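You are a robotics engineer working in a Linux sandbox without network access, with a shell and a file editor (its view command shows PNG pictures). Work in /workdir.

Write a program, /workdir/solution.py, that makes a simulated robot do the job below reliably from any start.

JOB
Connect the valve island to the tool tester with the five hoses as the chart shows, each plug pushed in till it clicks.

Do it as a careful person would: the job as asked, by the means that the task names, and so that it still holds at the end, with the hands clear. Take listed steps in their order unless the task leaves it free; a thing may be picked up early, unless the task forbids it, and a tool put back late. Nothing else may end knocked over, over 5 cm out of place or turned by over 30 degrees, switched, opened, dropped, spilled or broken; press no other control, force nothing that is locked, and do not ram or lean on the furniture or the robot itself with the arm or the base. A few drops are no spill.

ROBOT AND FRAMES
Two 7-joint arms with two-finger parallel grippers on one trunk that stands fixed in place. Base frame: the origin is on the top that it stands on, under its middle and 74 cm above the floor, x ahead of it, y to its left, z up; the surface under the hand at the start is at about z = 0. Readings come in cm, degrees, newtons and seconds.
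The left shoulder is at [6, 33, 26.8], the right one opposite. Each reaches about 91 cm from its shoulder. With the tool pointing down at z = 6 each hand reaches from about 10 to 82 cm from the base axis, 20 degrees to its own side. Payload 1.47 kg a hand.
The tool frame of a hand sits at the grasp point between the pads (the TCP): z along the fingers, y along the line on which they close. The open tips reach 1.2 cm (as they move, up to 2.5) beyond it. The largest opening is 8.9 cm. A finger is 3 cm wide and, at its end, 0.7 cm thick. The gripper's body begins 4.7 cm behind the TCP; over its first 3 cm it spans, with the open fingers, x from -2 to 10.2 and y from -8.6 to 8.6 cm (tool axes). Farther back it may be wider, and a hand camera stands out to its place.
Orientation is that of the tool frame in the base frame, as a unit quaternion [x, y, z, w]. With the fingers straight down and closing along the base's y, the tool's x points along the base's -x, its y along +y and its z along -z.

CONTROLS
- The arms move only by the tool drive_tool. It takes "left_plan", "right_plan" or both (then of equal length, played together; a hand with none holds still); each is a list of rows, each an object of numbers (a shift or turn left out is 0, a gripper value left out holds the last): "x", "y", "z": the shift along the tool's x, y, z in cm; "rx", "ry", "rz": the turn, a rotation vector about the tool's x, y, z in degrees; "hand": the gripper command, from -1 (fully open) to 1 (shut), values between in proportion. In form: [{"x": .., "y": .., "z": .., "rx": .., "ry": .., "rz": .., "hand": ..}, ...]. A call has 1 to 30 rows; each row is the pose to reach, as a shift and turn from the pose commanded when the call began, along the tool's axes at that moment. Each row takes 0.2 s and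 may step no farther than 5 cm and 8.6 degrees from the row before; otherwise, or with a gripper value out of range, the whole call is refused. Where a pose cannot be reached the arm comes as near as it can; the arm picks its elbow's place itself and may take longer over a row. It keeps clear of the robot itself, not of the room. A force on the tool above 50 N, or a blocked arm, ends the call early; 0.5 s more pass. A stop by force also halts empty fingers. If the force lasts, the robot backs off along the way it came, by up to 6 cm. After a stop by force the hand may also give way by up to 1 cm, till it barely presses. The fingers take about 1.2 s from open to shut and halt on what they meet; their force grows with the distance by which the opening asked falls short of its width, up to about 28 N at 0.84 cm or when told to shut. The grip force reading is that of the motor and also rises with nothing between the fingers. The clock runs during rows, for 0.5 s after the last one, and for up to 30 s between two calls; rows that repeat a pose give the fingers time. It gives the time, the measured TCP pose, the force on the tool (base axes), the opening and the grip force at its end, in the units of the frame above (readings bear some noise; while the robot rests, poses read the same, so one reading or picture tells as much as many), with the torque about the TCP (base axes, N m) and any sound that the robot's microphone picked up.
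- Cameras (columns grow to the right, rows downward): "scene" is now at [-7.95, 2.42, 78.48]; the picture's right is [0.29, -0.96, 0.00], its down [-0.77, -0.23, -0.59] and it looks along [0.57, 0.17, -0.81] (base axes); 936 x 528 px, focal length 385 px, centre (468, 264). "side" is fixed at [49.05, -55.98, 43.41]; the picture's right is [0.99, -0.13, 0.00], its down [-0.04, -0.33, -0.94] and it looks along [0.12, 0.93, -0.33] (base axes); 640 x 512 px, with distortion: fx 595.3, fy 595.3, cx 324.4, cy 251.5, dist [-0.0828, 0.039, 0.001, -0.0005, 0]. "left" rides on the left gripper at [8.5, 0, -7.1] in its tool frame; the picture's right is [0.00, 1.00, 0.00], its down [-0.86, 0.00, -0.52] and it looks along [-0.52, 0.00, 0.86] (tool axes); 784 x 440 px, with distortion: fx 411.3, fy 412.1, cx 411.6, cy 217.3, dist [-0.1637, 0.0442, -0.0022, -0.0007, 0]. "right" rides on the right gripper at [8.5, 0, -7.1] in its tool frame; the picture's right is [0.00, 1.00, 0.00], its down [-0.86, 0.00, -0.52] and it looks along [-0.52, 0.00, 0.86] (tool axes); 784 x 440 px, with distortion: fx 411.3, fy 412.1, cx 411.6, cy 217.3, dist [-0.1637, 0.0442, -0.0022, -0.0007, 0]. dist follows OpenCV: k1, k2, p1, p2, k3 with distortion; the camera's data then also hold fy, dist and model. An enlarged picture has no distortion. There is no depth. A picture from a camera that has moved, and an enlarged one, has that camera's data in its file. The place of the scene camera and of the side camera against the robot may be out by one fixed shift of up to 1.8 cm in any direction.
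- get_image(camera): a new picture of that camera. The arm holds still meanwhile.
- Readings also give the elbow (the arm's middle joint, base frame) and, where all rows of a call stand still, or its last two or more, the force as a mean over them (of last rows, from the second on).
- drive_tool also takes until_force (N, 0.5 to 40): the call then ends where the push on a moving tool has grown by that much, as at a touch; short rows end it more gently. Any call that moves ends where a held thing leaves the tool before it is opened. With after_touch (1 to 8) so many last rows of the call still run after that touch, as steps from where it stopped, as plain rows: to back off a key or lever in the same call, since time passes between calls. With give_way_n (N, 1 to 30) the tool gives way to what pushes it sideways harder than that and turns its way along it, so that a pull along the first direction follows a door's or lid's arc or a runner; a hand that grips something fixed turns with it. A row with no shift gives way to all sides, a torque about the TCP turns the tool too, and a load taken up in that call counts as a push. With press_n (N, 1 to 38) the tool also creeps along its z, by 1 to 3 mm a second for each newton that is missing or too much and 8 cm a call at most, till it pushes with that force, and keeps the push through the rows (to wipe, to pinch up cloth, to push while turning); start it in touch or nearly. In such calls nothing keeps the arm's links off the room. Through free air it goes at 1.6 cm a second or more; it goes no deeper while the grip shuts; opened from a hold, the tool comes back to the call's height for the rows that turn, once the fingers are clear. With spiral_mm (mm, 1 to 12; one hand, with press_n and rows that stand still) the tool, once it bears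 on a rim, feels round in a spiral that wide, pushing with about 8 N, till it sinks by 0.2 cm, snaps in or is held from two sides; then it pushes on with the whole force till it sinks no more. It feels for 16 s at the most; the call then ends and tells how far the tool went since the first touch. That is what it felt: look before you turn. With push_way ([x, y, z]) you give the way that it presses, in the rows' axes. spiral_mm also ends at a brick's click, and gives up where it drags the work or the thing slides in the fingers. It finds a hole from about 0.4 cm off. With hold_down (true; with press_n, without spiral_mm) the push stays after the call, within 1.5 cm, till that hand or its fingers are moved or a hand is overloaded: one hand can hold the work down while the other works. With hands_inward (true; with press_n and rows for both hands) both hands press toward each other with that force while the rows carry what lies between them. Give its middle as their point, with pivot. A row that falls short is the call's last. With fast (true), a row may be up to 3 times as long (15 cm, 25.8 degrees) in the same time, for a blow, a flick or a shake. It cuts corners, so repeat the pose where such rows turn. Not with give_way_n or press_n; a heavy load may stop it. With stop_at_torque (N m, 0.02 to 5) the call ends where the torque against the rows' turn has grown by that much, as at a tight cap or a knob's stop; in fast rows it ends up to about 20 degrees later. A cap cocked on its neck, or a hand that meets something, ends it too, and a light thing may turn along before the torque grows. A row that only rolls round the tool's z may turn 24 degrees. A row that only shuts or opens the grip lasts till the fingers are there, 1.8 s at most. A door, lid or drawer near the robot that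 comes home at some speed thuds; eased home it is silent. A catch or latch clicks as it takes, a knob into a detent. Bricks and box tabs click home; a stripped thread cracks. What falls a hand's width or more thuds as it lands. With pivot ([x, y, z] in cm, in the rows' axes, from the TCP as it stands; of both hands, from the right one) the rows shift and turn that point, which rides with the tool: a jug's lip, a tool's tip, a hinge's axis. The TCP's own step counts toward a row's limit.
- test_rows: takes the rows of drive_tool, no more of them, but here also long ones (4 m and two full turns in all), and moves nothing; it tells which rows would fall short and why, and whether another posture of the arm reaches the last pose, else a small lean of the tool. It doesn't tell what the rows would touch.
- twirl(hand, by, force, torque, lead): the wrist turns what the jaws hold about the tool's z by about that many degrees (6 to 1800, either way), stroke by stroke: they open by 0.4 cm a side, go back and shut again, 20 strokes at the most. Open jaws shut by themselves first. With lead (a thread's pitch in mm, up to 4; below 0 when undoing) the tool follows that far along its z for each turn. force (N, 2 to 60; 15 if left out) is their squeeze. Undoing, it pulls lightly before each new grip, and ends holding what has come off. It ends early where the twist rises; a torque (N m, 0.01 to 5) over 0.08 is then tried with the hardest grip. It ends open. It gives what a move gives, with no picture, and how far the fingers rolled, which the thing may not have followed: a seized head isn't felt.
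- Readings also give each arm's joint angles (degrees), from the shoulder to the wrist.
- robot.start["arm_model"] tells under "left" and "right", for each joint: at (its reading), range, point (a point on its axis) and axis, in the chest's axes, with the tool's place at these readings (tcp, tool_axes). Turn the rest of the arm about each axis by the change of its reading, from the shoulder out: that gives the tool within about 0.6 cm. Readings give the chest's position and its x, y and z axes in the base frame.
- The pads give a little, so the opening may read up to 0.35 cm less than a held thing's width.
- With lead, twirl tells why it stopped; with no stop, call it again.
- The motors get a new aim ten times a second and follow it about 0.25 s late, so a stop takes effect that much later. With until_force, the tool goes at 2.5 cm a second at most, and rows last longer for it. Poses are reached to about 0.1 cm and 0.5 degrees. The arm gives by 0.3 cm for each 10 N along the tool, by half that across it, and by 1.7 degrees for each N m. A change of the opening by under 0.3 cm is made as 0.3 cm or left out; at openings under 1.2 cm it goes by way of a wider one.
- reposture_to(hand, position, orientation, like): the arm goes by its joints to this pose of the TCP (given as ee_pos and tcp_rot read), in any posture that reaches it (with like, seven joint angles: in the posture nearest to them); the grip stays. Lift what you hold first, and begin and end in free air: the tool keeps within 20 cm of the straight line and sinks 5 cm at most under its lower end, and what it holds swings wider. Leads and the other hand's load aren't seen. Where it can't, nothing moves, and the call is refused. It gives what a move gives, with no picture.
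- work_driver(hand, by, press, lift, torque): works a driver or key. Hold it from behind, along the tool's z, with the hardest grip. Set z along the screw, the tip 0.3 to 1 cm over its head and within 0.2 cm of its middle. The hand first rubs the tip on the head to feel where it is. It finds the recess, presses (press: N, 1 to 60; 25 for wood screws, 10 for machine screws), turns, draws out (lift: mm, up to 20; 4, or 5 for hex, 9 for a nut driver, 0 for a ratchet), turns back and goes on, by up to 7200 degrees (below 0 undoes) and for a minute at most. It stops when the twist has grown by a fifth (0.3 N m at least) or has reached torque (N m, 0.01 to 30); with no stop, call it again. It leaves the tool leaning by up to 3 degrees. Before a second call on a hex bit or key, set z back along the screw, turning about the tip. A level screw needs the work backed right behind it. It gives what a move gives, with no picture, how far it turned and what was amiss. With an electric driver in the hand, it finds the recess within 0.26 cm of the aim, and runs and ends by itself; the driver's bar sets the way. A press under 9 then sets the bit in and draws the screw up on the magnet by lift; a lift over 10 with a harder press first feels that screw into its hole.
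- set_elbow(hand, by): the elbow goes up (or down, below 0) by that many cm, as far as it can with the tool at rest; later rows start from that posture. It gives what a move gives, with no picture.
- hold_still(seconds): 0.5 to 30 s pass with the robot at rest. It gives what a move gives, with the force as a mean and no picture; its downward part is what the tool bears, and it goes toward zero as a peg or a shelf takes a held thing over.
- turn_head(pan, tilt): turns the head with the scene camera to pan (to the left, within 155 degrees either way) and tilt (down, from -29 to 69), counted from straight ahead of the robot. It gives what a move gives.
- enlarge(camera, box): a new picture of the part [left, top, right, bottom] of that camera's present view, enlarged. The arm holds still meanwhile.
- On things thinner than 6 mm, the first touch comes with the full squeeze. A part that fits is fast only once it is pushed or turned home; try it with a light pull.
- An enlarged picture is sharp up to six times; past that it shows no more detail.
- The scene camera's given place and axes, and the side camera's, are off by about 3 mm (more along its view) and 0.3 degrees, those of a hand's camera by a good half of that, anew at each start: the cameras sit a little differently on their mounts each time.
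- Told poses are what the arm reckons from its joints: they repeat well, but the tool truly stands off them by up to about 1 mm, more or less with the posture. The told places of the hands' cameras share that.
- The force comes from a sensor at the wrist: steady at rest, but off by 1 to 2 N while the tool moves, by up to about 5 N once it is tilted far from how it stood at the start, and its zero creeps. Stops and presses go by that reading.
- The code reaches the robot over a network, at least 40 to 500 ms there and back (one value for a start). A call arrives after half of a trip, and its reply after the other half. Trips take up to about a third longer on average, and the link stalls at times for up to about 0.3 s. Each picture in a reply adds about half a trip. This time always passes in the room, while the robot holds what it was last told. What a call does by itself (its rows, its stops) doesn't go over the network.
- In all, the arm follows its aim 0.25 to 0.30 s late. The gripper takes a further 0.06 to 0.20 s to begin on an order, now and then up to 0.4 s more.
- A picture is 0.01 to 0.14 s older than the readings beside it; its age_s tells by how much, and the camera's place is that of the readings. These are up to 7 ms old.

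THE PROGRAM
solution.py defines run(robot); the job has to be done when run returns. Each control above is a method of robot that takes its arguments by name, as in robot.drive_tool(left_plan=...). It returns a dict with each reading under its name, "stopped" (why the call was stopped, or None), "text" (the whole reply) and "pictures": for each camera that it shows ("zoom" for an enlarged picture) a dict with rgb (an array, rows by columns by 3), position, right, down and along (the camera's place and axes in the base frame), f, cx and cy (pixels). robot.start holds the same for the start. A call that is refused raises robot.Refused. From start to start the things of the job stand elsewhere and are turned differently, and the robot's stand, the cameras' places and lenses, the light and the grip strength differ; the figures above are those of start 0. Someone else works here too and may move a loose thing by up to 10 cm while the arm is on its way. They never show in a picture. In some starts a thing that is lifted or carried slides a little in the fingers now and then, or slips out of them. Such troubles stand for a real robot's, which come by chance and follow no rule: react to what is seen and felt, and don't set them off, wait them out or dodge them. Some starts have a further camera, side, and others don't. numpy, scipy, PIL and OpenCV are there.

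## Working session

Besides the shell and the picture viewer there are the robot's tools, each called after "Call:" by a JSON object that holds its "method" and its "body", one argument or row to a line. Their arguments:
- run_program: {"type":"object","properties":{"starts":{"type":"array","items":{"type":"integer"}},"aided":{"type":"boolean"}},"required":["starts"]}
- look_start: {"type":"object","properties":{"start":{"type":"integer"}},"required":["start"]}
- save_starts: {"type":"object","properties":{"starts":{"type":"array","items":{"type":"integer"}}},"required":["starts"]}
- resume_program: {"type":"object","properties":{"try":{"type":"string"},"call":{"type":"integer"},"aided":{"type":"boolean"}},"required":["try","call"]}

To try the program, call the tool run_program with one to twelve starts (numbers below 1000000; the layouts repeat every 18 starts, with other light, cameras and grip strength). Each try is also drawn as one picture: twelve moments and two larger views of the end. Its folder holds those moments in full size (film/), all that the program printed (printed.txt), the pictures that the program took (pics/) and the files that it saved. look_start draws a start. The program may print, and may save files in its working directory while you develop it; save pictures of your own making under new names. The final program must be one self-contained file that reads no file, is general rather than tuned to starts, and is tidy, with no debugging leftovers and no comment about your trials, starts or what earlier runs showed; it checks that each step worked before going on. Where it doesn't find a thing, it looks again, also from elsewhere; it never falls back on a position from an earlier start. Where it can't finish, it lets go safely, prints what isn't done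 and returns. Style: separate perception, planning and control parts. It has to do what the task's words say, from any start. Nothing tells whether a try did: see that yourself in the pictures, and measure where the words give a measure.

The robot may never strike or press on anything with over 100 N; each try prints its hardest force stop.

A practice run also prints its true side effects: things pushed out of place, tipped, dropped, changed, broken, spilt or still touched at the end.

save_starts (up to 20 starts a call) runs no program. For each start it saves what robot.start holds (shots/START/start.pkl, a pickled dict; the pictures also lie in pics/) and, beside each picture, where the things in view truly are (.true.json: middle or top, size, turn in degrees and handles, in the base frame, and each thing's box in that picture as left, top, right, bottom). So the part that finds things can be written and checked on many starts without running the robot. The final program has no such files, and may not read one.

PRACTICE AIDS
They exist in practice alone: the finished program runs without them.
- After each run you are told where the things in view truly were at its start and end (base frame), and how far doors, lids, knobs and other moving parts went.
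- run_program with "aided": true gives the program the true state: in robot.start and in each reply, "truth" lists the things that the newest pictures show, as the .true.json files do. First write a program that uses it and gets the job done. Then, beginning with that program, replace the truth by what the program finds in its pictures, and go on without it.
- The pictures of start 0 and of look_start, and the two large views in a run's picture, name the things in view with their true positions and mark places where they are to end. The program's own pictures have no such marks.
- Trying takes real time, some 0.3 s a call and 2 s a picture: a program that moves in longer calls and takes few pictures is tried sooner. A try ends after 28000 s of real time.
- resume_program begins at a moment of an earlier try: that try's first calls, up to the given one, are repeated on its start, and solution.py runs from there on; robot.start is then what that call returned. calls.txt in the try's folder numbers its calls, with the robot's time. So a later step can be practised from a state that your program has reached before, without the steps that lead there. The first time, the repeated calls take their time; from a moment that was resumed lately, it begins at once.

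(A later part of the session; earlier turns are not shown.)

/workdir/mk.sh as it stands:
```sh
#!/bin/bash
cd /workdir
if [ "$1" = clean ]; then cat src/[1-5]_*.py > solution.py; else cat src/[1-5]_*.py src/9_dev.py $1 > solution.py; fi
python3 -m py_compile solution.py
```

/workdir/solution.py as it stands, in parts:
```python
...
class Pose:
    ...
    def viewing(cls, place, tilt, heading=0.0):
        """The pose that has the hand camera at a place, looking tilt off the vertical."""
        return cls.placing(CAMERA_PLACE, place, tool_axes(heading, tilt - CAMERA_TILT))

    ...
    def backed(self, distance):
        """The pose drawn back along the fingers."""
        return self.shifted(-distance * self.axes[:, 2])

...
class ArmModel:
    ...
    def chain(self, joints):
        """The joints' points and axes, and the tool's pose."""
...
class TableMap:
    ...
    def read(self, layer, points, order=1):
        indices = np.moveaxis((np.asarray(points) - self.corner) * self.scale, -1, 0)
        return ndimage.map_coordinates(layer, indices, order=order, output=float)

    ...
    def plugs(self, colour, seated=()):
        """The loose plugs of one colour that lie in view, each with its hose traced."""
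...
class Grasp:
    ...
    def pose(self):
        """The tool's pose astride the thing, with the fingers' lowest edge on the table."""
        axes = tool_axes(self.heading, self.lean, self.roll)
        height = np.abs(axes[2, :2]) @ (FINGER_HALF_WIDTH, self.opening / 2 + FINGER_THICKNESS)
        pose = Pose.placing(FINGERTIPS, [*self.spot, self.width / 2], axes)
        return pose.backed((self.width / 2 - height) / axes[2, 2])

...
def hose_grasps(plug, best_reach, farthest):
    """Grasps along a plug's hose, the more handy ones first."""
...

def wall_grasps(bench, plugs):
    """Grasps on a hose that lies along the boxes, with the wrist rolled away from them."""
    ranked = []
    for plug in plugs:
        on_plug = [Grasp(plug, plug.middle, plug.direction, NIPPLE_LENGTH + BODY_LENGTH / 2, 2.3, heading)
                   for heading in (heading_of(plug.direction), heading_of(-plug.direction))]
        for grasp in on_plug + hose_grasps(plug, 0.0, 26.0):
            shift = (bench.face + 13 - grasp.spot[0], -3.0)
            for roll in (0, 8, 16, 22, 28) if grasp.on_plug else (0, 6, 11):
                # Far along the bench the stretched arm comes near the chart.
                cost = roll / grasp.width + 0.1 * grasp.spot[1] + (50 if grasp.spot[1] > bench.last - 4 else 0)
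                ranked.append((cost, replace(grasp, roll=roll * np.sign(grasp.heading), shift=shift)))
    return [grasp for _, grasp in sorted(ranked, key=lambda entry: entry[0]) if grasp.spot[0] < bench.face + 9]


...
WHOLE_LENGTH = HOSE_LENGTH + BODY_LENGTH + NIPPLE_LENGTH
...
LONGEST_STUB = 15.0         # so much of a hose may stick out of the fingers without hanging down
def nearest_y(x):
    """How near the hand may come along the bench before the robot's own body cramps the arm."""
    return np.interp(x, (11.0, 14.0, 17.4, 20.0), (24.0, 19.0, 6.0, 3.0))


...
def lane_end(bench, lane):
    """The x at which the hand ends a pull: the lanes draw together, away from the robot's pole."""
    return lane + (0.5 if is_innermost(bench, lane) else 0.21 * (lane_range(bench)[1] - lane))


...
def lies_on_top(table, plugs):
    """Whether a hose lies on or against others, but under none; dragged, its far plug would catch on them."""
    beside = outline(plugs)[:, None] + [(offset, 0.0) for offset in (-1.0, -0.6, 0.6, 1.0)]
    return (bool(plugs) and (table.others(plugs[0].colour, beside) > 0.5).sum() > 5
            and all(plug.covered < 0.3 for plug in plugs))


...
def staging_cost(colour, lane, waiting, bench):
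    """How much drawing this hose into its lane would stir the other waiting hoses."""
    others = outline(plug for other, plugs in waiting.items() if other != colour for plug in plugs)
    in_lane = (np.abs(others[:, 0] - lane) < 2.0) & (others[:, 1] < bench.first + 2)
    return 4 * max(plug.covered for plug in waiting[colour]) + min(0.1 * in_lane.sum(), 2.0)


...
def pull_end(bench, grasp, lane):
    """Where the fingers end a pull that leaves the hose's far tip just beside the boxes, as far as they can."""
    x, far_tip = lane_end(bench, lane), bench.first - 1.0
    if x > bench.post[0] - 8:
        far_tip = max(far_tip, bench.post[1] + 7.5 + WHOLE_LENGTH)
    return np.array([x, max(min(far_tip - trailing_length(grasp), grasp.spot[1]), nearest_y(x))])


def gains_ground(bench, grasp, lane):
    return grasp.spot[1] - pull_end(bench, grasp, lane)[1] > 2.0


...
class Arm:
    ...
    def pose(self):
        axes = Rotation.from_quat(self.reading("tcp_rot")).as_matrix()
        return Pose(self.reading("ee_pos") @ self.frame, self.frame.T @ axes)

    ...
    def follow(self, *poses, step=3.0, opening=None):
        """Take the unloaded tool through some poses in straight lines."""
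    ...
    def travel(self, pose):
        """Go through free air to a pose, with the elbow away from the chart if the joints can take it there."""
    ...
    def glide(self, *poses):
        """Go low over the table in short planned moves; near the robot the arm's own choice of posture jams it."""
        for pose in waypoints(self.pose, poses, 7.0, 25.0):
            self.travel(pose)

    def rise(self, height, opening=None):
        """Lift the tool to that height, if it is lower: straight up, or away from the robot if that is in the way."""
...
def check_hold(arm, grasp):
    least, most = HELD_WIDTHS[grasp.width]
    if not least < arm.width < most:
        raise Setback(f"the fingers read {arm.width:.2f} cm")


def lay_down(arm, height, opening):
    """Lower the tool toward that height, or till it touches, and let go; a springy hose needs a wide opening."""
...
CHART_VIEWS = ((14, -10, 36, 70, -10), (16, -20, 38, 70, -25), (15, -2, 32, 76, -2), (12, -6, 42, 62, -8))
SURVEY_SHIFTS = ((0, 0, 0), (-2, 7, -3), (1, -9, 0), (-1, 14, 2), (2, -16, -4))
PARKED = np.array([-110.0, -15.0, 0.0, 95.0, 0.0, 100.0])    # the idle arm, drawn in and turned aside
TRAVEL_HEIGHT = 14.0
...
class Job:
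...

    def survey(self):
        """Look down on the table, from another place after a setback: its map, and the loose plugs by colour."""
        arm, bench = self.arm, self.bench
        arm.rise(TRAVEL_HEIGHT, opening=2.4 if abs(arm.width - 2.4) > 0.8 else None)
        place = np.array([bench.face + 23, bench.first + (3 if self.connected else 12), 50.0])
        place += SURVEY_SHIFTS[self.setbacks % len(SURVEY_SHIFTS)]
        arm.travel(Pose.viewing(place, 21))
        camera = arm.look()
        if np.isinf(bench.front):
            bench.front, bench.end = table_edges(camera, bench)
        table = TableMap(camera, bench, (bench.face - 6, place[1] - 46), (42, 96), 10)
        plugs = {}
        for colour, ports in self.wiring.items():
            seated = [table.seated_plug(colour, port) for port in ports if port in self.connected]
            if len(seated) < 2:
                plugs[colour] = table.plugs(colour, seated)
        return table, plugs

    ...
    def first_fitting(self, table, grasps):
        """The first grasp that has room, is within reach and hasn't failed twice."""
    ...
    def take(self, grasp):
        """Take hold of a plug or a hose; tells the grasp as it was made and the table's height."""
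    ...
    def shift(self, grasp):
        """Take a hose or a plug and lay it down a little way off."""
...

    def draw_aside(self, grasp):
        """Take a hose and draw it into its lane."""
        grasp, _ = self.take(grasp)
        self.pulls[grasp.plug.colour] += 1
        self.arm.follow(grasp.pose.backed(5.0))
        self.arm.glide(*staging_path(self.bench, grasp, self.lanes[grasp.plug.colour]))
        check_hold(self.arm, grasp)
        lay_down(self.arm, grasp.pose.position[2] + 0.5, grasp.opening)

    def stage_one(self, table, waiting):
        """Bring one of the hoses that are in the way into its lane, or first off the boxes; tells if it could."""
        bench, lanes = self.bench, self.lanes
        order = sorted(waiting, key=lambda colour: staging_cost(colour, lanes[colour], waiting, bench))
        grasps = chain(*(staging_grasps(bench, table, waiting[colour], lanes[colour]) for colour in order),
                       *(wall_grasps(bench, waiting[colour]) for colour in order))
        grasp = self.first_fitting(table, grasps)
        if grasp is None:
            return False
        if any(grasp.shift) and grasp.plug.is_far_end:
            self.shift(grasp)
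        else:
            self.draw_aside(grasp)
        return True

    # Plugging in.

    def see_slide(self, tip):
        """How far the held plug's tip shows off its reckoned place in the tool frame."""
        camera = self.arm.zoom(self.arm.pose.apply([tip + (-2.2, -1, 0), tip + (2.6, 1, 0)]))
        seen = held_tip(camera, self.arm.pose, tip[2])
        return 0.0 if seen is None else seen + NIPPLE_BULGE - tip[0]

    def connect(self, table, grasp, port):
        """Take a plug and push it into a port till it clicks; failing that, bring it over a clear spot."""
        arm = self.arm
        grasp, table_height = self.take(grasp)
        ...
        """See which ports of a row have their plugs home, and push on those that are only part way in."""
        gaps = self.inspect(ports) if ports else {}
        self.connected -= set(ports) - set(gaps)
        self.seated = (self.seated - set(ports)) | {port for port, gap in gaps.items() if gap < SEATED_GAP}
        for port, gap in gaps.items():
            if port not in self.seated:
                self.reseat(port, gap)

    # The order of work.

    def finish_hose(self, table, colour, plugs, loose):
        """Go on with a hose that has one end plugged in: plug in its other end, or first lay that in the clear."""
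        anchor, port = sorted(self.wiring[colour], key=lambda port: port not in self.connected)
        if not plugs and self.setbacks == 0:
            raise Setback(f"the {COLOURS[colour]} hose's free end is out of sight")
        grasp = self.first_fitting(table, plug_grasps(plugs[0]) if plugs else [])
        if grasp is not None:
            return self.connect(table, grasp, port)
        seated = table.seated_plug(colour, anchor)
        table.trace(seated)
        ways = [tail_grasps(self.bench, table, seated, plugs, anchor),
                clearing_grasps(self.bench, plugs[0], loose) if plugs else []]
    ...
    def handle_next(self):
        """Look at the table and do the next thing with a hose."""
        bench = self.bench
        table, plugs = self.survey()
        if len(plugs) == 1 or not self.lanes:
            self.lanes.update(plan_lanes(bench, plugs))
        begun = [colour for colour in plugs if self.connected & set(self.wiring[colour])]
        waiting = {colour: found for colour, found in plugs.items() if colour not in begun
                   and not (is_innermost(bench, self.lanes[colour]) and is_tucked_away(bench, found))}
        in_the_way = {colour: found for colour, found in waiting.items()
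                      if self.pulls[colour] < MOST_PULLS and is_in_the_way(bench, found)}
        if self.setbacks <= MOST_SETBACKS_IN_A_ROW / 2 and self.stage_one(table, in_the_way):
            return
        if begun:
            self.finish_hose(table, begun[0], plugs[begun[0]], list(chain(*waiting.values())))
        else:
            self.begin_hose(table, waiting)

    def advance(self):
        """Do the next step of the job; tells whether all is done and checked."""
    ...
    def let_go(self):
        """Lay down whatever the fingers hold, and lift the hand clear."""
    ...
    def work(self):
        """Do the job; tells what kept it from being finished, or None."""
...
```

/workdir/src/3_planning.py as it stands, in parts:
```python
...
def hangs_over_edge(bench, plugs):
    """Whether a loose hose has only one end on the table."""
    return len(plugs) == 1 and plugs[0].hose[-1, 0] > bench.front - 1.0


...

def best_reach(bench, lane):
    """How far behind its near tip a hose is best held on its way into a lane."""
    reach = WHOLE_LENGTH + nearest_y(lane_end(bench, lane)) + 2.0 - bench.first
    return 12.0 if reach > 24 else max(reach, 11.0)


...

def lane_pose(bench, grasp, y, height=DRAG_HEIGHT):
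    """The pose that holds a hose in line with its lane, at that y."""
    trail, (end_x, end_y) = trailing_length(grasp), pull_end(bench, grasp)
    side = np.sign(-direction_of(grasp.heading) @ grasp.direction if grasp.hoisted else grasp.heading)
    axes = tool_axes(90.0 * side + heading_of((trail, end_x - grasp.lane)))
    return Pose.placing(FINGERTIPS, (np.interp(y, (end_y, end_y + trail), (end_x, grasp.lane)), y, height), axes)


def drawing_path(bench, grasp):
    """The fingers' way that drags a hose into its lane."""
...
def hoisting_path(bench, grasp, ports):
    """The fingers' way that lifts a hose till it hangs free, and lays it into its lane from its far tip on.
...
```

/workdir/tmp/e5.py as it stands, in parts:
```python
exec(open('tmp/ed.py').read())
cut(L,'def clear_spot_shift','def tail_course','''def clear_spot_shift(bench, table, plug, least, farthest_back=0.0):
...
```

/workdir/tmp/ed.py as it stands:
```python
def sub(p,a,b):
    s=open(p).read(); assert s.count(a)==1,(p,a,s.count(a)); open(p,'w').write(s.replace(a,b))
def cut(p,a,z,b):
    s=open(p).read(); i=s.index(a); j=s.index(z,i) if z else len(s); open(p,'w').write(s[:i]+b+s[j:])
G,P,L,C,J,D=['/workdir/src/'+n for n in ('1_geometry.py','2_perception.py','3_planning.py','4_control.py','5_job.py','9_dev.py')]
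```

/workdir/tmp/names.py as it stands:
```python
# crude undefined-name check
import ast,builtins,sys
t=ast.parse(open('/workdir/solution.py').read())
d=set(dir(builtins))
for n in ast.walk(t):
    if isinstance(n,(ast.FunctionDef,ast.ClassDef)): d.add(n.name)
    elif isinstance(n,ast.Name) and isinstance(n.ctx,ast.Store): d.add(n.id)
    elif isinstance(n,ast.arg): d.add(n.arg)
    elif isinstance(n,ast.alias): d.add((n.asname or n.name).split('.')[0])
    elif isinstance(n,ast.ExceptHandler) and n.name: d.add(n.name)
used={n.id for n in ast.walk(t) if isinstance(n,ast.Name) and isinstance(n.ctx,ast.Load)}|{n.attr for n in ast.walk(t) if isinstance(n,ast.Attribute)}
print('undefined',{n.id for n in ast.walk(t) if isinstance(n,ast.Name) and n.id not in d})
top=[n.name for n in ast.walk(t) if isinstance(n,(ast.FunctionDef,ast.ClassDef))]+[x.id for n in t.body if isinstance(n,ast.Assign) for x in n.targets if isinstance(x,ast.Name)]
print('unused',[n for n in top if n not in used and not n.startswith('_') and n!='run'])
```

```bash
cd /workdir && python3 - <<'E'
exec(open('tmp/ed.py').read())
cut(L,'def best_reach','def lane_pose','''def gains_ground(bench, grasp):
    """Whether a grasp would bring its hose nearer the robot, or lift it over into another line."""
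    dx, dy = pull_end(bench, grasp) - grasp.spot
    return dy < -2.0 or (grasp.hoisted and abs(dx) > 2.5)


def handy_reach(bench, lane):
    """How far behind its near tip a hose is best held on its way into a lane."""
    reach = WHOLE_LENGTH + nearest_y(lane_end(bench, lane)) + 2.0 - bench.first
    return 12.0 if reach > 24 else max(reach, 11.0)


def drawing_grasps(bench, plug, lane):
    """Grasps from which a hose is dragged along the table."""
    reach = handy_reach(bench, lane)
    if plug.is_far_end:
        grasps = hose_grasps(plug, np.clip(plug.middle[1] - 18, 26.0, WHOLE_LENGTH - reach), 42.0)[:30]
    else:
        grasps = hose_grasps(plug, reach, 28.0)
    return [replace(grasp, lane=lane) for grasp in grasps]


def hoisting_grasps(bench, plug, lane, ports):
    """Grasps from which a hose is lifted off the table; it comes down clear of the loops at these ports."""
    lane = max(lane, bench.face + 13) if ports else lane
    return [replace(grasp, lane=lane, hoisted=True)
            for grasp in hose_grasps(plug, handy_reach(bench, lane), LONGEST_STUB)]


def staging_grasps(bench, table, plugs, lane, ports):
    """Grasps near a hose's near end, from which it is drawn along, or else lifted off other hoses."""
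    near = min(plugs, key=lambda plug: plug.middle[1])
    drawing = drawing_grasps(bench, near, lane)
    lifting = [] if near.is_far_end else hoisting_grasps(bench, near, lane, ports)
    grasps = lifting + drawing if lies_on_top(table, plugs) else drawing + lifting
    return [grasp for grasp in grasps if gains_ground(bench, grasp)]


''')
sub(L,'def wall_grasps(bench, plugs):','def wall_grasps(bench, plugs, lane):')
sub(L,'roll=roll * np.sign(grasp.heading), shift=shift)))','roll=roll * np.sign(grasp.heading), shift=shift, lane=lane)))')
cut(J,'    def survey(self):','        arm.travel(Pose.viewing(place, 21))','''    def survey(self, shift):
        """Look down on the table, from that far off the usual place: its map, and the loose plugs by colour."""
        arm, bench = self.arm, self.bench
        arm.rise(TRAVEL_HEIGHT, opening=2.4 if abs(arm.width - 2.4) > 0.8 else None)
        place = np.array([bench.face + 23, bench.first + (3 if self.connected else 12), 50.0]) + shift
''')
sub(J,'''SURVEY_SHIFTS = ((0, 0, 0), (-2, 7, -3), (1, -9, 0), (-1, 14, 2), (2, -16, -4))
''','''TOWARD_ROBOT = (2, -16, -4)
SURVEY_SHIFTS = ((0, 0, 0), (-2, 7, -3), (1, -9, 0), (-1, 14, 2), TOWARD_ROBOT)
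''')
cut(J,'    def draw_aside','    # Plugging in.','''    def draw_aside(self, grasp):
        """Take a hose and draw or lift it into its lane."""
        grasp, _ = self.take(grasp)
        self.pulls[grasp.plug.colour] += 1
        path = hoisting_path(self.bench, grasp, self.connected) if grasp.hoisted else drawing_path(self.bench, grasp)
        self.arm.follow(grasp.pose.backed(5.0))
        self.arm.glide(*path)
        check_hold(self.arm, grasp)
        lay_down(self.arm, grasp.pose.position[2] + 0.5, grasp.opening)

    def stage_one(self, table, waiting):
        """Bring one of the hoses that are in the way into its lane, or first off the boxes; tells if it could."""
        bench, lanes = self.bench, self.lanes
        order = sorted(waiting, key=lambda colour: staging_cost(colour, lanes[colour], waiting, bench))
        ways = [staging_grasps(bench, table, waiting[colour], lanes[colour], self.connected) for colour in order]
        ways += [wall_grasps(bench, waiting[colour], lanes[colour]) for colour in order]
        grasp = self.first_fitting(table, chain(*ways))
        if grasp is None:
            return False
        if any(grasp.shift) and grasp.plug.is_far_end:
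            self.shift(grasp)
        else:
            self.draw_aside(grasp)
        return True

    def rescue(self, table, plugs):
        """Lift a loose hose that hangs over the table's edge back into its lane; tells if there was one to take."""
        ways = [hoisting_grasps(self.bench, found[0], self.lanes[colour], self.connected)
                for colour, found in plugs.items() if not self.is_begun(colour) and hangs_over_edge(self.bench, found)]
        grasp = self.first_fitting(table, chain(*ways))
        if grasp is not None:
            self.draw_aside(grasp)
        return grasp is not None

''')
sub(J,'''    # The order of work.

''','''    # The order of work.

    def is_begun(self, colour):
        return any(port in self.connected for port in self.wiring[colour])

''')
sub(J,'''        table, plugs = self.survey()
''','''        table, plugs = self.survey(SURVEY_SHIFTS[self.setbacks % len(SURVEY_SHIFTS)])
''')
sub(J,'''        begun = [colour for colour in plugs if self.connected & set(self.wiring[colour])]
''','''        begun = [colour for colour in plugs if self.is_begun(colour)]
        missing = [colour for colour, found in plugs.items() if not found and colour not in begun]
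        if self.rescue(table, plugs) or (missing and self.rescue(*self.survey(TOWARD_ROBOT))):
            return
''')
E
./mk.sh clean; python3 tmp/names.py; awk 'length>120' solution.py
cat > tmp/e2.py <<'E'
def experiment(job,robot):
    job.arm.mount_error=np.zeros(3)
    job.lanes={2:10.4,1:14.8,3:19.1,0:23.5,4:27.8}
    for i in range(3):
        try: job.advance()
        except Setback as e: print(e); job.let_go(); job.setbacks+=1
    job.survey((0,0,0))
E
python3 tmp/mkx.py 15 tmp/e2.py
```

```text
undefined set()
unused []
```

```bash
cd /workdir; ls; wc -l src/*; cat tmp/e2.py; cat tmp/mkx.py; tail -30 solution.py
```

```text
__pycache__
mk.sh
pics
runs
shots
solution.py
src
src_019
src_023
src_026
src_028
src_029
src_033
src_035
src_036
start0
tmp
  200 src/1_geometry.py
  492 src/2_perception.py
  468 src/3_planning.py
  234 src/4_control.py
  417 src/5_job.py
   74 src/9_dev.py
 1885 total
def experiment(job,robot):
    job.arm.mount_error=np.zeros(3)
    job.lanes={2:10.4,1:14.8,3:19.1,0:23.5,4:27.8}
    for i in range(3):
        try: job.advance()
        except Setback as e: print(e); job.let_go(); job.setbacks+=1
    job.survey((0,0,0))
# mkx.py START BODYFILE: builds an experiment for a resumed try; the body defines experiment(job, robot)
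import sys,pickle,subprocess
st=pickle.load(open(f'/workdir/shots/{int(sys.argv[1])}/start.pkl','rb'))
open('/workdir/tmp/x4.py','w').write(f'''
def run(robot):
    robot=_Spy(robot)
    robot.start={{'arm_model':{st['arm_model']!r},**robot.start,'pictures':{{'scene':{{'position':{list(map(float,st['pictures']['scene']['position']))}}},'left':None,'right':None}}}}
    job=Job(robot)
    job.bench=Bench([[Port(p) for p in np.linspace(r[:3],r[3:],5)] for r in [[6.8,43.3,4.25,6.8,57.7,4.25],[6.8,66.35,4.25,6.8,80.7,4.25]]],np.array([27.6,-19,0]))
    job.bench.front,job.bench.end=35.2,92
    P=job.bench.ports
    job.wiring={{COLOURS.index(c):[P[i] for i in v] for c,v in dict(blue=[6,0],green=[5,1],red=[8,2],yellow=[9,3],black=[7,4]).items()}}
    job.aim_errors=dict.fromkeys(P,FIRST_AIM)
    try: experiment(job,robot)
    except Exception:
        import traceback; print(traceback.format_exc()[-600:])
def where(robot,name,cams=('side','scene')):
    out=[]
    for cam in cams:
        r=robot.get_image(camera=cam);t=r['truth']
        t=t['things'] if isinstance(t,dict) else t
        out=[np.round(np.array(x['centre'])@turn_about_z(-45),1) for x in t if x['name']==name]
        if len(out)>1 or (out and out[0][1]>22): break
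    return sorted(out,key=lambda p:p[2]-p[1])
'''+open(sys.argv[2]).read())
subprocess.run(['/workdir/mk.sh','tmp/x4.py'])
_pre(Job, 'reseat', lambda j, p, g: LOG('## reseat', j.bench.ports.index(p), g))
_wrap(globals(), 'mount_error', lambda r, *a: LOG('## mount', r))

def run(robot):
    robot=_Spy(robot)
    robot.start={'arm_model':{'left': {'at': [-55.17, -15.7, 26.26, 111.09, 6.82, 83.12, 149.6], 'range': [[-175.0, 175.0], [-116.0, 118.0], [-175.0, 175.0], [-3.0, 181.0], [-175.0, 175.0], [-95.0, 178.0], [-175.0, 175.0]], 'point': [[6.0, 33.0, 0.0], [6.0, 33.0, 0.0], [1.47, 26.49, 28.21], [5.97, 28.89, 29.48], [36.51, 45.86, 33.01], [36.51, 45.86, 33.01], [43.04, 49.75, 23.31]], 'axis': [[0.0, 0.0, -1.0], [-0.8209, 0.5711, 0.0], [0.1545, 0.2221, -0.9627], [-0.4929, 0.8618, 0.1197], [-0.8545, -0.5054, 0.12], [-0.5089, 0.8608, 0.0018], [0.0011, -0.0014, 1.0]], 'slides': [False, False, False, False, False, False, False], 'tcp': [43.02, 49.77, 8.33], 'tool_axes': [[-1.0, -0.0034, 0.0011], [-0.0034, 1.0, 0.0014], [-0.0011, 0.0014, -1.0]]}, 'right': {'at': [46.83, 7.39, 4.48, 91.51, -0.58, 81.14, -128.65], 'range': [[-175.0, 175.0], [-116.0, 118.0], [-175.0, 175.0], [-3.0, 181.0], [-175.0, 175.0], [-95.0, 178.0], [-175.0, 175.0]], 'point': [[6.0, -33.0, 0.0], [6.0, -33.0, 0.0], [8.58, -30.25, 29.06], [11.83, -26.18, 28.39], [33.77, 1.14, 30.76], [33.77, 1.14, 30.76], [38.51, 7.07, 21.05]], 'axis': [[0.0, 0.0, 1.0], [-0.7293, 0.6842, 0.0], [0.088, 0.0938, 0.9917], [-0.7801, 0.6255, 0.0101], [0.6168, 0.7718, -0.1544], [-0.7812, 0.6243, 0.0], [-0.0002, -0.0002, -1.0]], 'slides': [False, False, False, False, False, False, False], 'tcp': [38.51, 7.07, 6.07], 'tool_axes': [[-1.0, -0.0003, 0.0002], [-0.0003, 1.0, -0.0002], [-0.0002, -0.0002, -1.0]]}},**robot.start,'pictures':{'scene':{'position':[-7.85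, 1.94, 78.44]},'left':None,'right':None}}
    job=Job(robot)
    job.bench=Bench([[Port(p) for p in np.linspace(r[:3],r[3:],5)] for r in [[6.8,43.3,4.25,6.8,57.7,4.25],[6.8,66.35,4.25,6.8,80.7,4.25]]],np.array([27.6,-19,0]))
    job.bench.front,job.bench.end=35.2,92
    P=job.bench.ports
    job.wiring={COLOURS.index(c):[P[i] for i in v] for c,v in dict(blue=[6,0],green=[5,1],red=[8,2],yellow=[9,3],black=[7,4]).items()}
    job.aim_errors=dict.fromkeys(P,FIRST_AIM)
    try: experiment(job,robot)
    except Exception:
        import traceback; print(traceback.format_exc()[-600:])
def where(robot,name,cams=('side','scene')):
    out=[]
    for cam in cams:
        r=robot.get_image(camera=cam);t=r['truth']
        t=t['things'] if isinstance(t,dict) else t
        out=[np.round(np.array(x['centre'])@turn_about_z(-45),1) for x in t if x['name']==name]
        if len(out)>1 or (out and out[0][1]>22): break
    return sorted(out,key=lambda p:p[2]-p[1])
def experiment(job,robot):
    job.arm.mount_error=np.zeros(3)
    job.lanes={2:10.4,1:14.8,3:19.1,0:23.5,4:27.8}
    for i in range(3):
        try: job.advance()
        except Setback as e: print(e); job.let_go(); job.setbacks+=1
    job.survey((0,0,0))
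```

```bash
cd /workdir; cat src/5_job.py
```

```text
# ----------------------------------------------------------------------------------------------
# The job
# ----------------------------------------------------------------------------------------------

SEARCH_HEADING = -45.0      # the bench lies across the robot's left front
SEARCH_STATIONS = ((29, 52), (30, 68), (29, 60), (29, 42), (35, 50), (24, 52), (26, 74), (35, 66))
CHART_VIEWS = ((14, -10, 36, 70, -10), (16, -20, 38, 70, -25), (15, -2, 32, 76, -2), (12, -6, 42, 62, -8))
TOWARD_ROBOT = (2, -16, -4)
SURVEY_SHIFTS = ((0, 0, 0), (-2, 7, -3), (1, -9, 0), (-1, 14, 2), TOWARD_ROBOT)
PARKED = np.array([-110.0, -15.0, 0.0, 95.0, 0.0, 100.0])    # the idle arm, drawn in and turned aside
TRAVEL_HEIGHT = 14.0
CARRY_HEIGHT = 10.0
PROBES = ((0, 0), (0, -1), (0, 1), (1, 0), (-1, 0), (0, -2), (0, 2), (1, 1), (-1, -1), (-1, 1), (1, -1))
PROBE_STEP = 0.28
FIRST_AIM = np.array([-0.2, 0.0, -0.12])    # a little low: a pushed plug rides up
HELD_TIP = np.array([-3.5, 0.0, 2.6])       # where a well-held plug's tip is in the tool frame
NIPPLE_BULGE = 0.26         # how far the nipple's outline shows beyond its tip
SEATED_GAP = 0.25
INSPECTION_VIEWS = (((10, 0, 22), 36), ((6, -5, 24), 26))
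MOST_PULLS = 4
MOST_STEPS = 90
MOST_SETBACKS_IN_A_ROW = 12


class Job:
    def __init__(self, robot):
        self.robot = robot
        frame = turn_about_z(SEARCH_HEADING)
        self.arm, self.idle_arm = Arm(robot, "left", frame), Arm(robot, "right", frame)
        self.bench = None
        self.wiring = {}
        self.connected = set()      # the ports that have their plug
        self.seated = set()         # those whose plug is known to be home
        self.lanes = {}
        self.pulls = Counter()      # how often each hose has been drawn aside
        self.aim_errors = {}        # how far each port's hole has been felt to be off its seen place
        self.setbacks = 0
        self.failed_spots = []
        self.freeing_moves = 0

    # Getting to know the bench.

    def make_room(self):
        """Swing the right arm aside and bring the left one over the bench."""
        model = self.idle_arm.model
        for shoulder in np.linspace(model.home[0], PARKED[0], 4):
            joints = np.r_[shoulder, PARKED[1:], model.home[6]]
            self.idle_arm.reposture(model.chain(joints)[2], joints)
        self.arm.rise(46.0, opening=FULL_OPENING)
        self.arm.travel(Pose(np.array([20.0, 50.0, 44.0]), tool_axes(0.0)))

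    def search_ports(self):
        """Look along the bench till both rows of ports are found; the same pictures set the camera true."""
        arm, rows, cameras = self.arm, [], []
        arm.mount_error = np.zeros(3)
        for x, y in SEARCH_STATIONS:
            for place, tilt in (((x - 7, y, 24), 42), ((x, y, 19), 62)):
                arm.travel(Pose.viewing(place, tilt))
                cameras.append(arm.look())
            row = find_port_row(cameras[-2:], np.arange(x - 30, x - 15, 0.4), np.arange(y - 20, y + 20, 0.12),
                                np.arange(0.5, 9, 0.12), rows)
            if row is not None:
                rows.append(row)
            if len(rows) == 2:
                arm.mount_error = mount_error(cameras, arm.pose)
                return sorted(rows, key=lambda row: row[0, 1])
        raise Setback("the ports weren't found")

    def measure_ports(self, row):
        """Take a close look at a row of ports: their places and their labels."""
        middle = row.mean(axis=0)
        corners = [row[0] + (0, -2.6, -2), row[-1] + (0, 2.6, -2), row[0] + (0, -2.6, 4), row[-1] + (0, 2.6, 4)]
        for heading in (0.0, -12.0, -24.0, -36.0):
            # Both views have the same axes, so an error in the camera's mount shifts all ports alike.
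            poses = [Pose.viewing(middle + turn_about_z(heading) @ offset, 59, heading)
                     for offset in ((12.5, 0, 16.0), (16.0, 0, 11.0))]
            if any(self.arm.posture(pose.shifted([1.0, 1.0, 0])) is None for pose in poses):
                continue
            cameras = []
            for pose in poses:
                self.arm.travel(pose)
                cameras.append(self.arm.zoom(corners))
            places = refine_port_row(cameras, row)
            if places is not None:
                pitch = places[1, 1] - places[0, 1]
                return [Port(place, port_label(cameras[1], place, pitch)) for place in places]
        raise Setback("a row of ports couldn't be measured")

    def read_wiring(self):
        middle = np.array([self.bench.face, (self.bench.first + self.bench.last) / 2, 0.0])
        lines = {}
        for *offset, tilt, heading in CHART_VIEWS:
            self.arm.travel(Pose.viewing(middle + offset, tilt, heading))
            seen = read_chart(self.arm.look(past_fingers=True), middle + (-20, -3, 18))
            lines.update({colour: labels for colour, labels in seen.items() if is_legible(labels, self.bench.ports)})
            wiring = match_chart(lines, self.bench.ports) if len(lines) == HOSE_COUNT else None
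            if wiring:
                return wiring
        raise Setback("the chart couldn't be read")

    def learn_bench(self):
        self.make_room()
        rows = [self.measure_ports(row) for row in self.search_ports()[::-1]][::-1]
        self.bench = Bench(rows, self.idle_arm.model.points[0] @ self.arm.frame)
        self.aim_errors = dict.fromkeys(self.bench.ports, FIRST_AIM)
        self.wiring = self.read_wiring()

    # Looking at the hoses.

    def survey(self, shift):
        """Look down on the table, from that far off the usual place: its map, and the loose plugs by colour."""
        arm, bench = self.arm, self.bench
        arm.rise(TRAVEL_HEIGHT, opening=2.4 if abs(arm.width - 2.4) > 0.8 else None)
        place = np.array([bench.face + 23, bench.first + (3 if self.connected else 12), 50.0]) + shift
        arm.travel(Pose.viewing(place, 21))
        camera = arm.look()
        if np.isinf(bench.front):
            bench.front, bench.end = table_edges(camera, bench)
        table = TableMap(camera, bench, (bench.face - 6, place[1] - 46), (42, 96), 10)
        plugs = {}
        for colour, ports in self.wiring.items():
            seated = [table.seated_plug(colour, port) for port in ports if port in self.connected]
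            if len(seated) < 2:
                plugs[colour] = table.plugs(colour, seated)
        return table, plugs

    def inspect(self, ports):
        """Look down on some ports of a row: how far their plugs stand off their seats, for those that show."""
        colours = {port: colour for colour, pair in self.wiring.items() for port in pair}
        middle, gaps = np.mean([port.place for port in ports], axis=0), {}
        self.arm.rise(TRAVEL_HEIGHT + 4, opening=2.4)
        for offset, tilt in INSPECTION_VIEWS:
            self.arm.travel(Pose.viewing(middle + offset, tilt))
            camera = self.arm.zoom([ports[0].place + (-1, -6, 0), ports[-1].place + (8, 6, 0)])
            for port in ports:
                gap = plug_gap(camera, port, colours[port], white_of(camera.rgb))
                if gap is not None:
                    gaps[port] = min(gap, gaps.get(port, gap))
            if all(gaps.get(port, np.inf) < SEATED_GAP for port in ports):
                break
        # What the plugs of a row have in common is the error in the row's place.
        common = np.clip(np.median(list(gaps.values())), -0.1, 0.25) if len(gaps) > 2 else 0.05
        return {port: gap - common for port, gap in gaps.items()}

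    def look_again(self, grasp):
        """From close above a grasp, that grasp as the thing now lies."""
        self.arm.travel(grasp.pose.backed(HOVER))
        table = TableMap(self.arm.look(), self.bench, grasp.spot - 9, (18, 18), 22)
        for new in grasps_near(table, grasp):
            if grasp_fits(self.bench, table, new, caution=0.0):
                return new
        raise Setback(f"the {COLOURS[grasp.plug.colour]} hose doesn't lie as it did")

    # Handling the hoses.

    def first_fitting(self, table, grasps):
        """The first grasp that has room, is within reach and hasn't failed twice."""
        for grasp in grasps:
            failures = sum(np.linalg.norm(grasp.spot - spot) < 1.2 for spot in self.failed_spots)
            poses = grasp.pose, grasp.pose.backed(HOVER), grasp.goal.pose, grasp.goal.pose.backed(HOVER)
            if (failures < 2 and grasp_fits(self.bench, table, grasp)
                    and all(self.arm.posture(pose) is not None for pose in poses)):
                return grasp
        return None

    def take(self, grasp):
        """Take hold of a plug or a hose; tells the grasp as it was made and the table's height."""
        self.failed_spots.append(grasp.spot)
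        grasp = self.look_again(grasp)
        self.arm.follow(grasp.entry.pose.backed(7.5), opening=grasp.opening)
        table_height = touch_down(self.arm, grasp.entry.pose) - grasp.pose.position[2]
        close_on(self.arm, grasp)
        return grasp, table_height

    def shift(self, grasp):
        """Take a hose or a plug and lay it down a little way off."""
        grasp, _ = self.take(grasp)
        goal = grasp.goal.pose
        self.arm.follow(grasp.pose.backed(5.5))
        move = self.arm.glide if goal.position[1] < CRAMPED_Y else self.arm.follow
        move(goal.shifted(5 * UP))
        check_hold(self.arm, grasp)
        lay_down(self.arm, goal.position[2] + 0.5, grasp.opening)

    def draw_aside(self, grasp):
        """Take a hose and draw or lift it into its lane."""
        grasp, _ = self.take(grasp)
        self.pulls[grasp.plug.colour] += 1
        path = hoisting_path(self.bench, grasp, self.connected) if grasp.hoisted else drawing_path(self.bench, grasp)
        self.arm.follow(grasp.pose.backed(5.0))
        self.arm.glide(*path)
        check_hold(self.arm, grasp)
        lay_down(self.arm, grasp.pose.position[2] + 0.5, grasp.opening)

    def stage_one(self, table, waiting):
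        """Bring one of the hoses that are in the way into its lane, or first off the boxes; tells if it could."""
        bench, lanes = self.bench, self.lanes
        order = sorted(waiting, key=lambda colour: staging_cost(colour, lanes[colour], waiting, bench))
        ways = [staging_grasps(bench, table, waiting[colour], lanes[colour], self.connected) for colour in order]
        ways += [wall_grasps(bench, waiting[colour], lanes[colour]) for colour in order]
        grasp = self.first_fitting(table, chain(*ways))
        if grasp is None:
            return False
        if any(grasp.shift) and grasp.plug.is_far_end:
            self.shift(grasp)
        else:
            self.draw_aside(grasp)
        return True

    def rescue(self, table, plugs):
        """Lift a loose hose that hangs over the table's edge back into its lane; tells if there was one to take."""
        ways = [hoisting_grasps(self.bench, found[0], self.lanes[colour], self.connected)
                for colour, found in plugs.items() if not self.is_begun(colour) and hangs_over_edge(self.bench, found)]
        grasp = self.first_fitting(table, chain(*ways))
        if grasp is not None:
            self.draw_aside(grasp)
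        return grasp is not None

    # Plugging in.

    def see_slide(self, tip):
        """How far the held plug's tip shows off its reckoned place in the tool frame."""
        camera = self.arm.zoom(self.arm.pose.apply([tip + (-2.2, -1, 0), tip + (2.6, 1, 0)]))
        seen = held_tip(camera, self.arm.pose, tip[2])
        return 0.0 if seen is None else seen + NIPPLE_BULGE - tip[0]

    def connect(self, table, grasp, port):
        """Take a plug and push it into a port till it clicks; failing that, bring it over a clear spot."""
        arm = self.arm
        grasp, table_height = self.take(grasp)
        tip = (np.r_[grasp.plug.tip, table_height + BODY_WIDTH / 2] - arm.pose.position) @ arm.pose.axes * (1, 0, 1)
        lifted = arm.pose.shifted(UP * (CARRY_HEIGHT - arm.pose.position[2]))
        goal = Pose.placing(tip, port.place + (1.0, 0, 0), inserting_axes(port))
        path = [lifted] + carry_path(self.bench, lifted, goal)
        arm.follow(lifted)
        for pose in path[1:]:
            check_hold(arm, grasp)
            arm.travel(pose)
        if not self.insert(grasp, port, tip):
            arm.follow(path[-1])
            arm.travel(path[-2])
            held = Plug(grasp.plug.colour, path[-2].position[:2], -direction_of(heading_of(path[-2].axes[:, 0])))
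            shift = clear_spot_shift(self.bench, table, held, 0.0)
            if shift is not None:
                arm.follow(path[-2].shifted([*shift, 0.0]))
            raise Setback("a plug didn't go in")
        arm.grip(2.3)
        self.connected.add(port)
        self.pulls.clear()
        self.freeing_moves = 0
        if port not in self.seated:
            self.settle([port])

    def insert(self, grasp, port, tip):
        """Feel for the hole with the held plug, and push it home. Tells whether it is in the hole."""
        arm, axes = self.arm, inserting_axes(port)
        for probe in PROBES:
            check_hold(arm, grasp)
            slide = self.see_slide(tip)
            if abs(slide) > (0.6 if self.setbacks < 2 else 1.3):
                break
            now = slid_tip(tip, slide)
            aim = port.place + self.aim_errors[port] + PROBE_STEP * np.r_[0, probe]
            standoff = 0.7 + 0.6 * abs(slide)
            arm.follow(Pose.placing(now, aim + (standoff + 0.6, 0, 0), axes), step=2.0)
            arm.follow(Pose.placing(now, aim + (standoff, 0, 0), axes))
            seated, sunk = push_home(arm, now, aim)
            if seated:
                self.seated.add(port)
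                if abs(slide) < 0.3:
                    error = arm.pose.apply(now) + (NIPPLE_LENGTH, 0, 0) - port.place
                    for other in self.bench.row_of(port):
                        self.aim_errors[other] = 0.4 * self.aim_errors[other] + 0.6 * error
            if seated or sunk > 0.3:
                return True
            arm.nudge([max(aim[0] + standoff + 0.6 - arm.pose.apply(now)[0], 0.1), 0, 0])
        return False

    def reseat(self, port, gap):
        """Take a plug that sits only part way in its port, and push it home."""
        arm, hole = self.arm, port.place + self.aim_errors[port]
        pose = Pose.placing(HELD_TIP + (-0.2, 0, 0), hole + (gap - NIPPLE_LENGTH, 0, 0), inserting_axes(port))
        arm.travel(pose.backed(HOVER))
        arm.follow(pose.backed(3.0), opening=2.4)
        if arm.nudge(3.0 * pose.axes[:, 2], step=0.4, until_force=5.0):
            raise Setback("the fingers came down on something")
        arm.grip(0.0)
        if arm.width > 1.2 and push_home(arm, HELD_TIP, hole, entered=True)[0]:
            self.seated.add(port)
        arm.grip(2.3)

    def settle(self, ports):
        """See which ports of a row have their plugs home, and push on those that are only part way in."""
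        gaps = self.inspect(ports) if ports else {}
        self.connected -= set(ports) - set(gaps)
        self.seated = (self.seated - set(ports)) | {port for port, gap in gaps.items() if gap < SEATED_GAP}
        for port, gap in gaps.items():
            if port not in self.seated:
                self.reseat(port, gap)

    # The order of work.

    def is_begun(self, colour):
        return any(port in self.connected for port in self.wiring[colour])

    def finish_hose(self, table, colour, plugs, loose):
        """Go on with a hose that has one end plugged in: plug in its other end, or first lay that in the clear."""
        anchor, port = sorted(self.wiring[colour], key=lambda port: port not in self.connected)
        if not plugs and self.setbacks == 0:
            raise Setback(f"the {COLOURS[colour]} hose's free end is out of sight")
        grasp = self.first_fitting(table, plug_grasps(plugs[0]) if plugs else [])
        if grasp is not None:
            return self.connect(table, grasp, port)
        seated = table.seated_plug(colour, anchor)
        table.trace(seated)
        ways = [tail_grasps(self.bench, table, seated, plugs, anchor),
                clearing_grasps(self.bench, plugs[0], loose) if plugs else []]
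        grasp = self.first_fitting(table, chain(*(ways[::-1] if self.freeing_moves % 3 == 2 else ways)))
        if grasp is None:
            raise Setback(f"the {COLOURS[colour]} hose's free end can't be reached")
        self.freeing_moves += 1
        self.shift(grasp)

    def begin_hose(self, table, waiting):
        """Plug the next hose's far end into its farther port, or first give the fingers room at that plug."""
        ends = [plug for plug in map(far_end, waiting.values()) if plug is not None]
        ends.sort(key=lambda plug: urgency(self.bench, plug), reverse=True)
        ways = [chain(plug_grasps(plug), freeing_grasps(self.bench, table, plug, 1.0 + self.freeing_moves % 4))
                for plug in ends]
        if ends and (self.setbacks > 3 or self.freeing_moves > 4):
            # That order keeps failing: any plug will do.
            turn = self.freeing_moves // 5 % len(ends)
            ways = [*map(plug_grasps, ends), *ways[turn:], *ways[:turn]]
        if self.setbacks <= MOST_SETBACKS_IN_A_ROW / 2:
            ways = [(grasp for grasp in way if not is_among_loops(self.bench, self.connected, grasp)) for way in ways]
        grasp = self.first_fitting(table, chain(*ways, *(parting_grasps(self.bench, plug) for plug in ends)))
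        if grasp is None:
            self.pulls.clear()
            raise Setback("no loose plug can be taken")
        self.pulls[grasp.plug.colour] = MOST_PULLS      # it is not to be drawn aside again
        if not any(grasp.shift):
            return self.connect(table, grasp, self.wiring[grasp.plug.colour][0])
        self.freeing_moves += 1
        self.shift(grasp)

    def handle_next(self):
        """Look at the table and do the next thing with a hose."""
        bench = self.bench
        table, plugs = self.survey(SURVEY_SHIFTS[self.setbacks % len(SURVEY_SHIFTS)])
        if len(plugs) == 1 or not self.lanes:
            self.lanes.update(plan_lanes(bench, plugs))
        begun = [colour for colour in plugs if self.is_begun(colour)]
        missing = [colour for colour, found in plugs.items() if not found and colour not in begun]
        if self.rescue(table, plugs) or (missing and self.rescue(*self.survey(TOWARD_ROBOT))):
            return
        waiting = {colour: found for colour, found in plugs.items() if colour not in begun
                   and not (is_innermost(bench, self.lanes[colour]) and is_tucked_away(bench, found))}
        in_the_way = {colour: found for colour, found in waiting.items()
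                      if self.pulls[colour] < MOST_PULLS and is_in_the_way(bench, found)}
        if self.setbacks <= MOST_SETBACKS_IN_A_ROW / 2 and self.stage_one(table, in_the_way):
            return
        if begun:
            self.finish_hose(table, begun[0], plugs[begun[0]], list(chain(*waiting.values())))
        else:
            self.begin_hose(table, waiting)

    def advance(self):
        """Do the next step of the job; tells whether all is done and checked."""
        if not self.wiring:
            self.learn_bench()
        elif len(self.connected) < len(self.bench.ports) and not self.arm.heard_pop:
            self.handle_next()
        else:
            self.arm.heard_pop = False
            for row in self.bench.rows:
                self.settle([port for port in row if port in self.connected])
            if self.connected - self.seated:
                raise Setback("a plug won't go home")
            return len(self.seated) == len(self.bench.ports) and not self.arm.heard_pop
        return False

    def let_go(self):
        """Lay down whatever the fingers hold, and lift the hand clear."""
        with suppress(Setback, self.robot.Refused):
            if self.arm.holds_something and self.arm.pose.position[0] > self.bench.face + 5:
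                lay_down(self.arm, FINGER_END + 1.5, 2.4)
            else:
                self.arm.grip(2.4)
            self.arm.rise(TRAVEL_HEIGHT + 6)

    def work(self):
        """Do the job; tells what kept it from being finished, or None."""
        trouble = "it took too many steps"
        for _ in range(MOST_STEPS):
            try:
                if self.advance():
                    trouble = None
                    break
                self.setbacks, self.failed_spots = 0, []
            except (Setback, self.robot.Refused) as setback:
                self.let_go()
                self.setbacks += 1
                if self.setbacks == MOST_SETBACKS_IN_A_ROW:
                    trouble = str(setback)
                    break
        self.let_go()
        return trouble


def run(robot):
    job = Job(robot)
    trouble = job.work()
    if trouble is None:
        print("All five hoses are connected as the chart shows.")
    else:
        left = [COLOURS[colour] for colour, ports in job.wiring.items() if set(ports) - job.seated]
        print(f"Not done ({trouble}). Hoses not connected at both ends: {', '.join(left) or 'all'}.")
```

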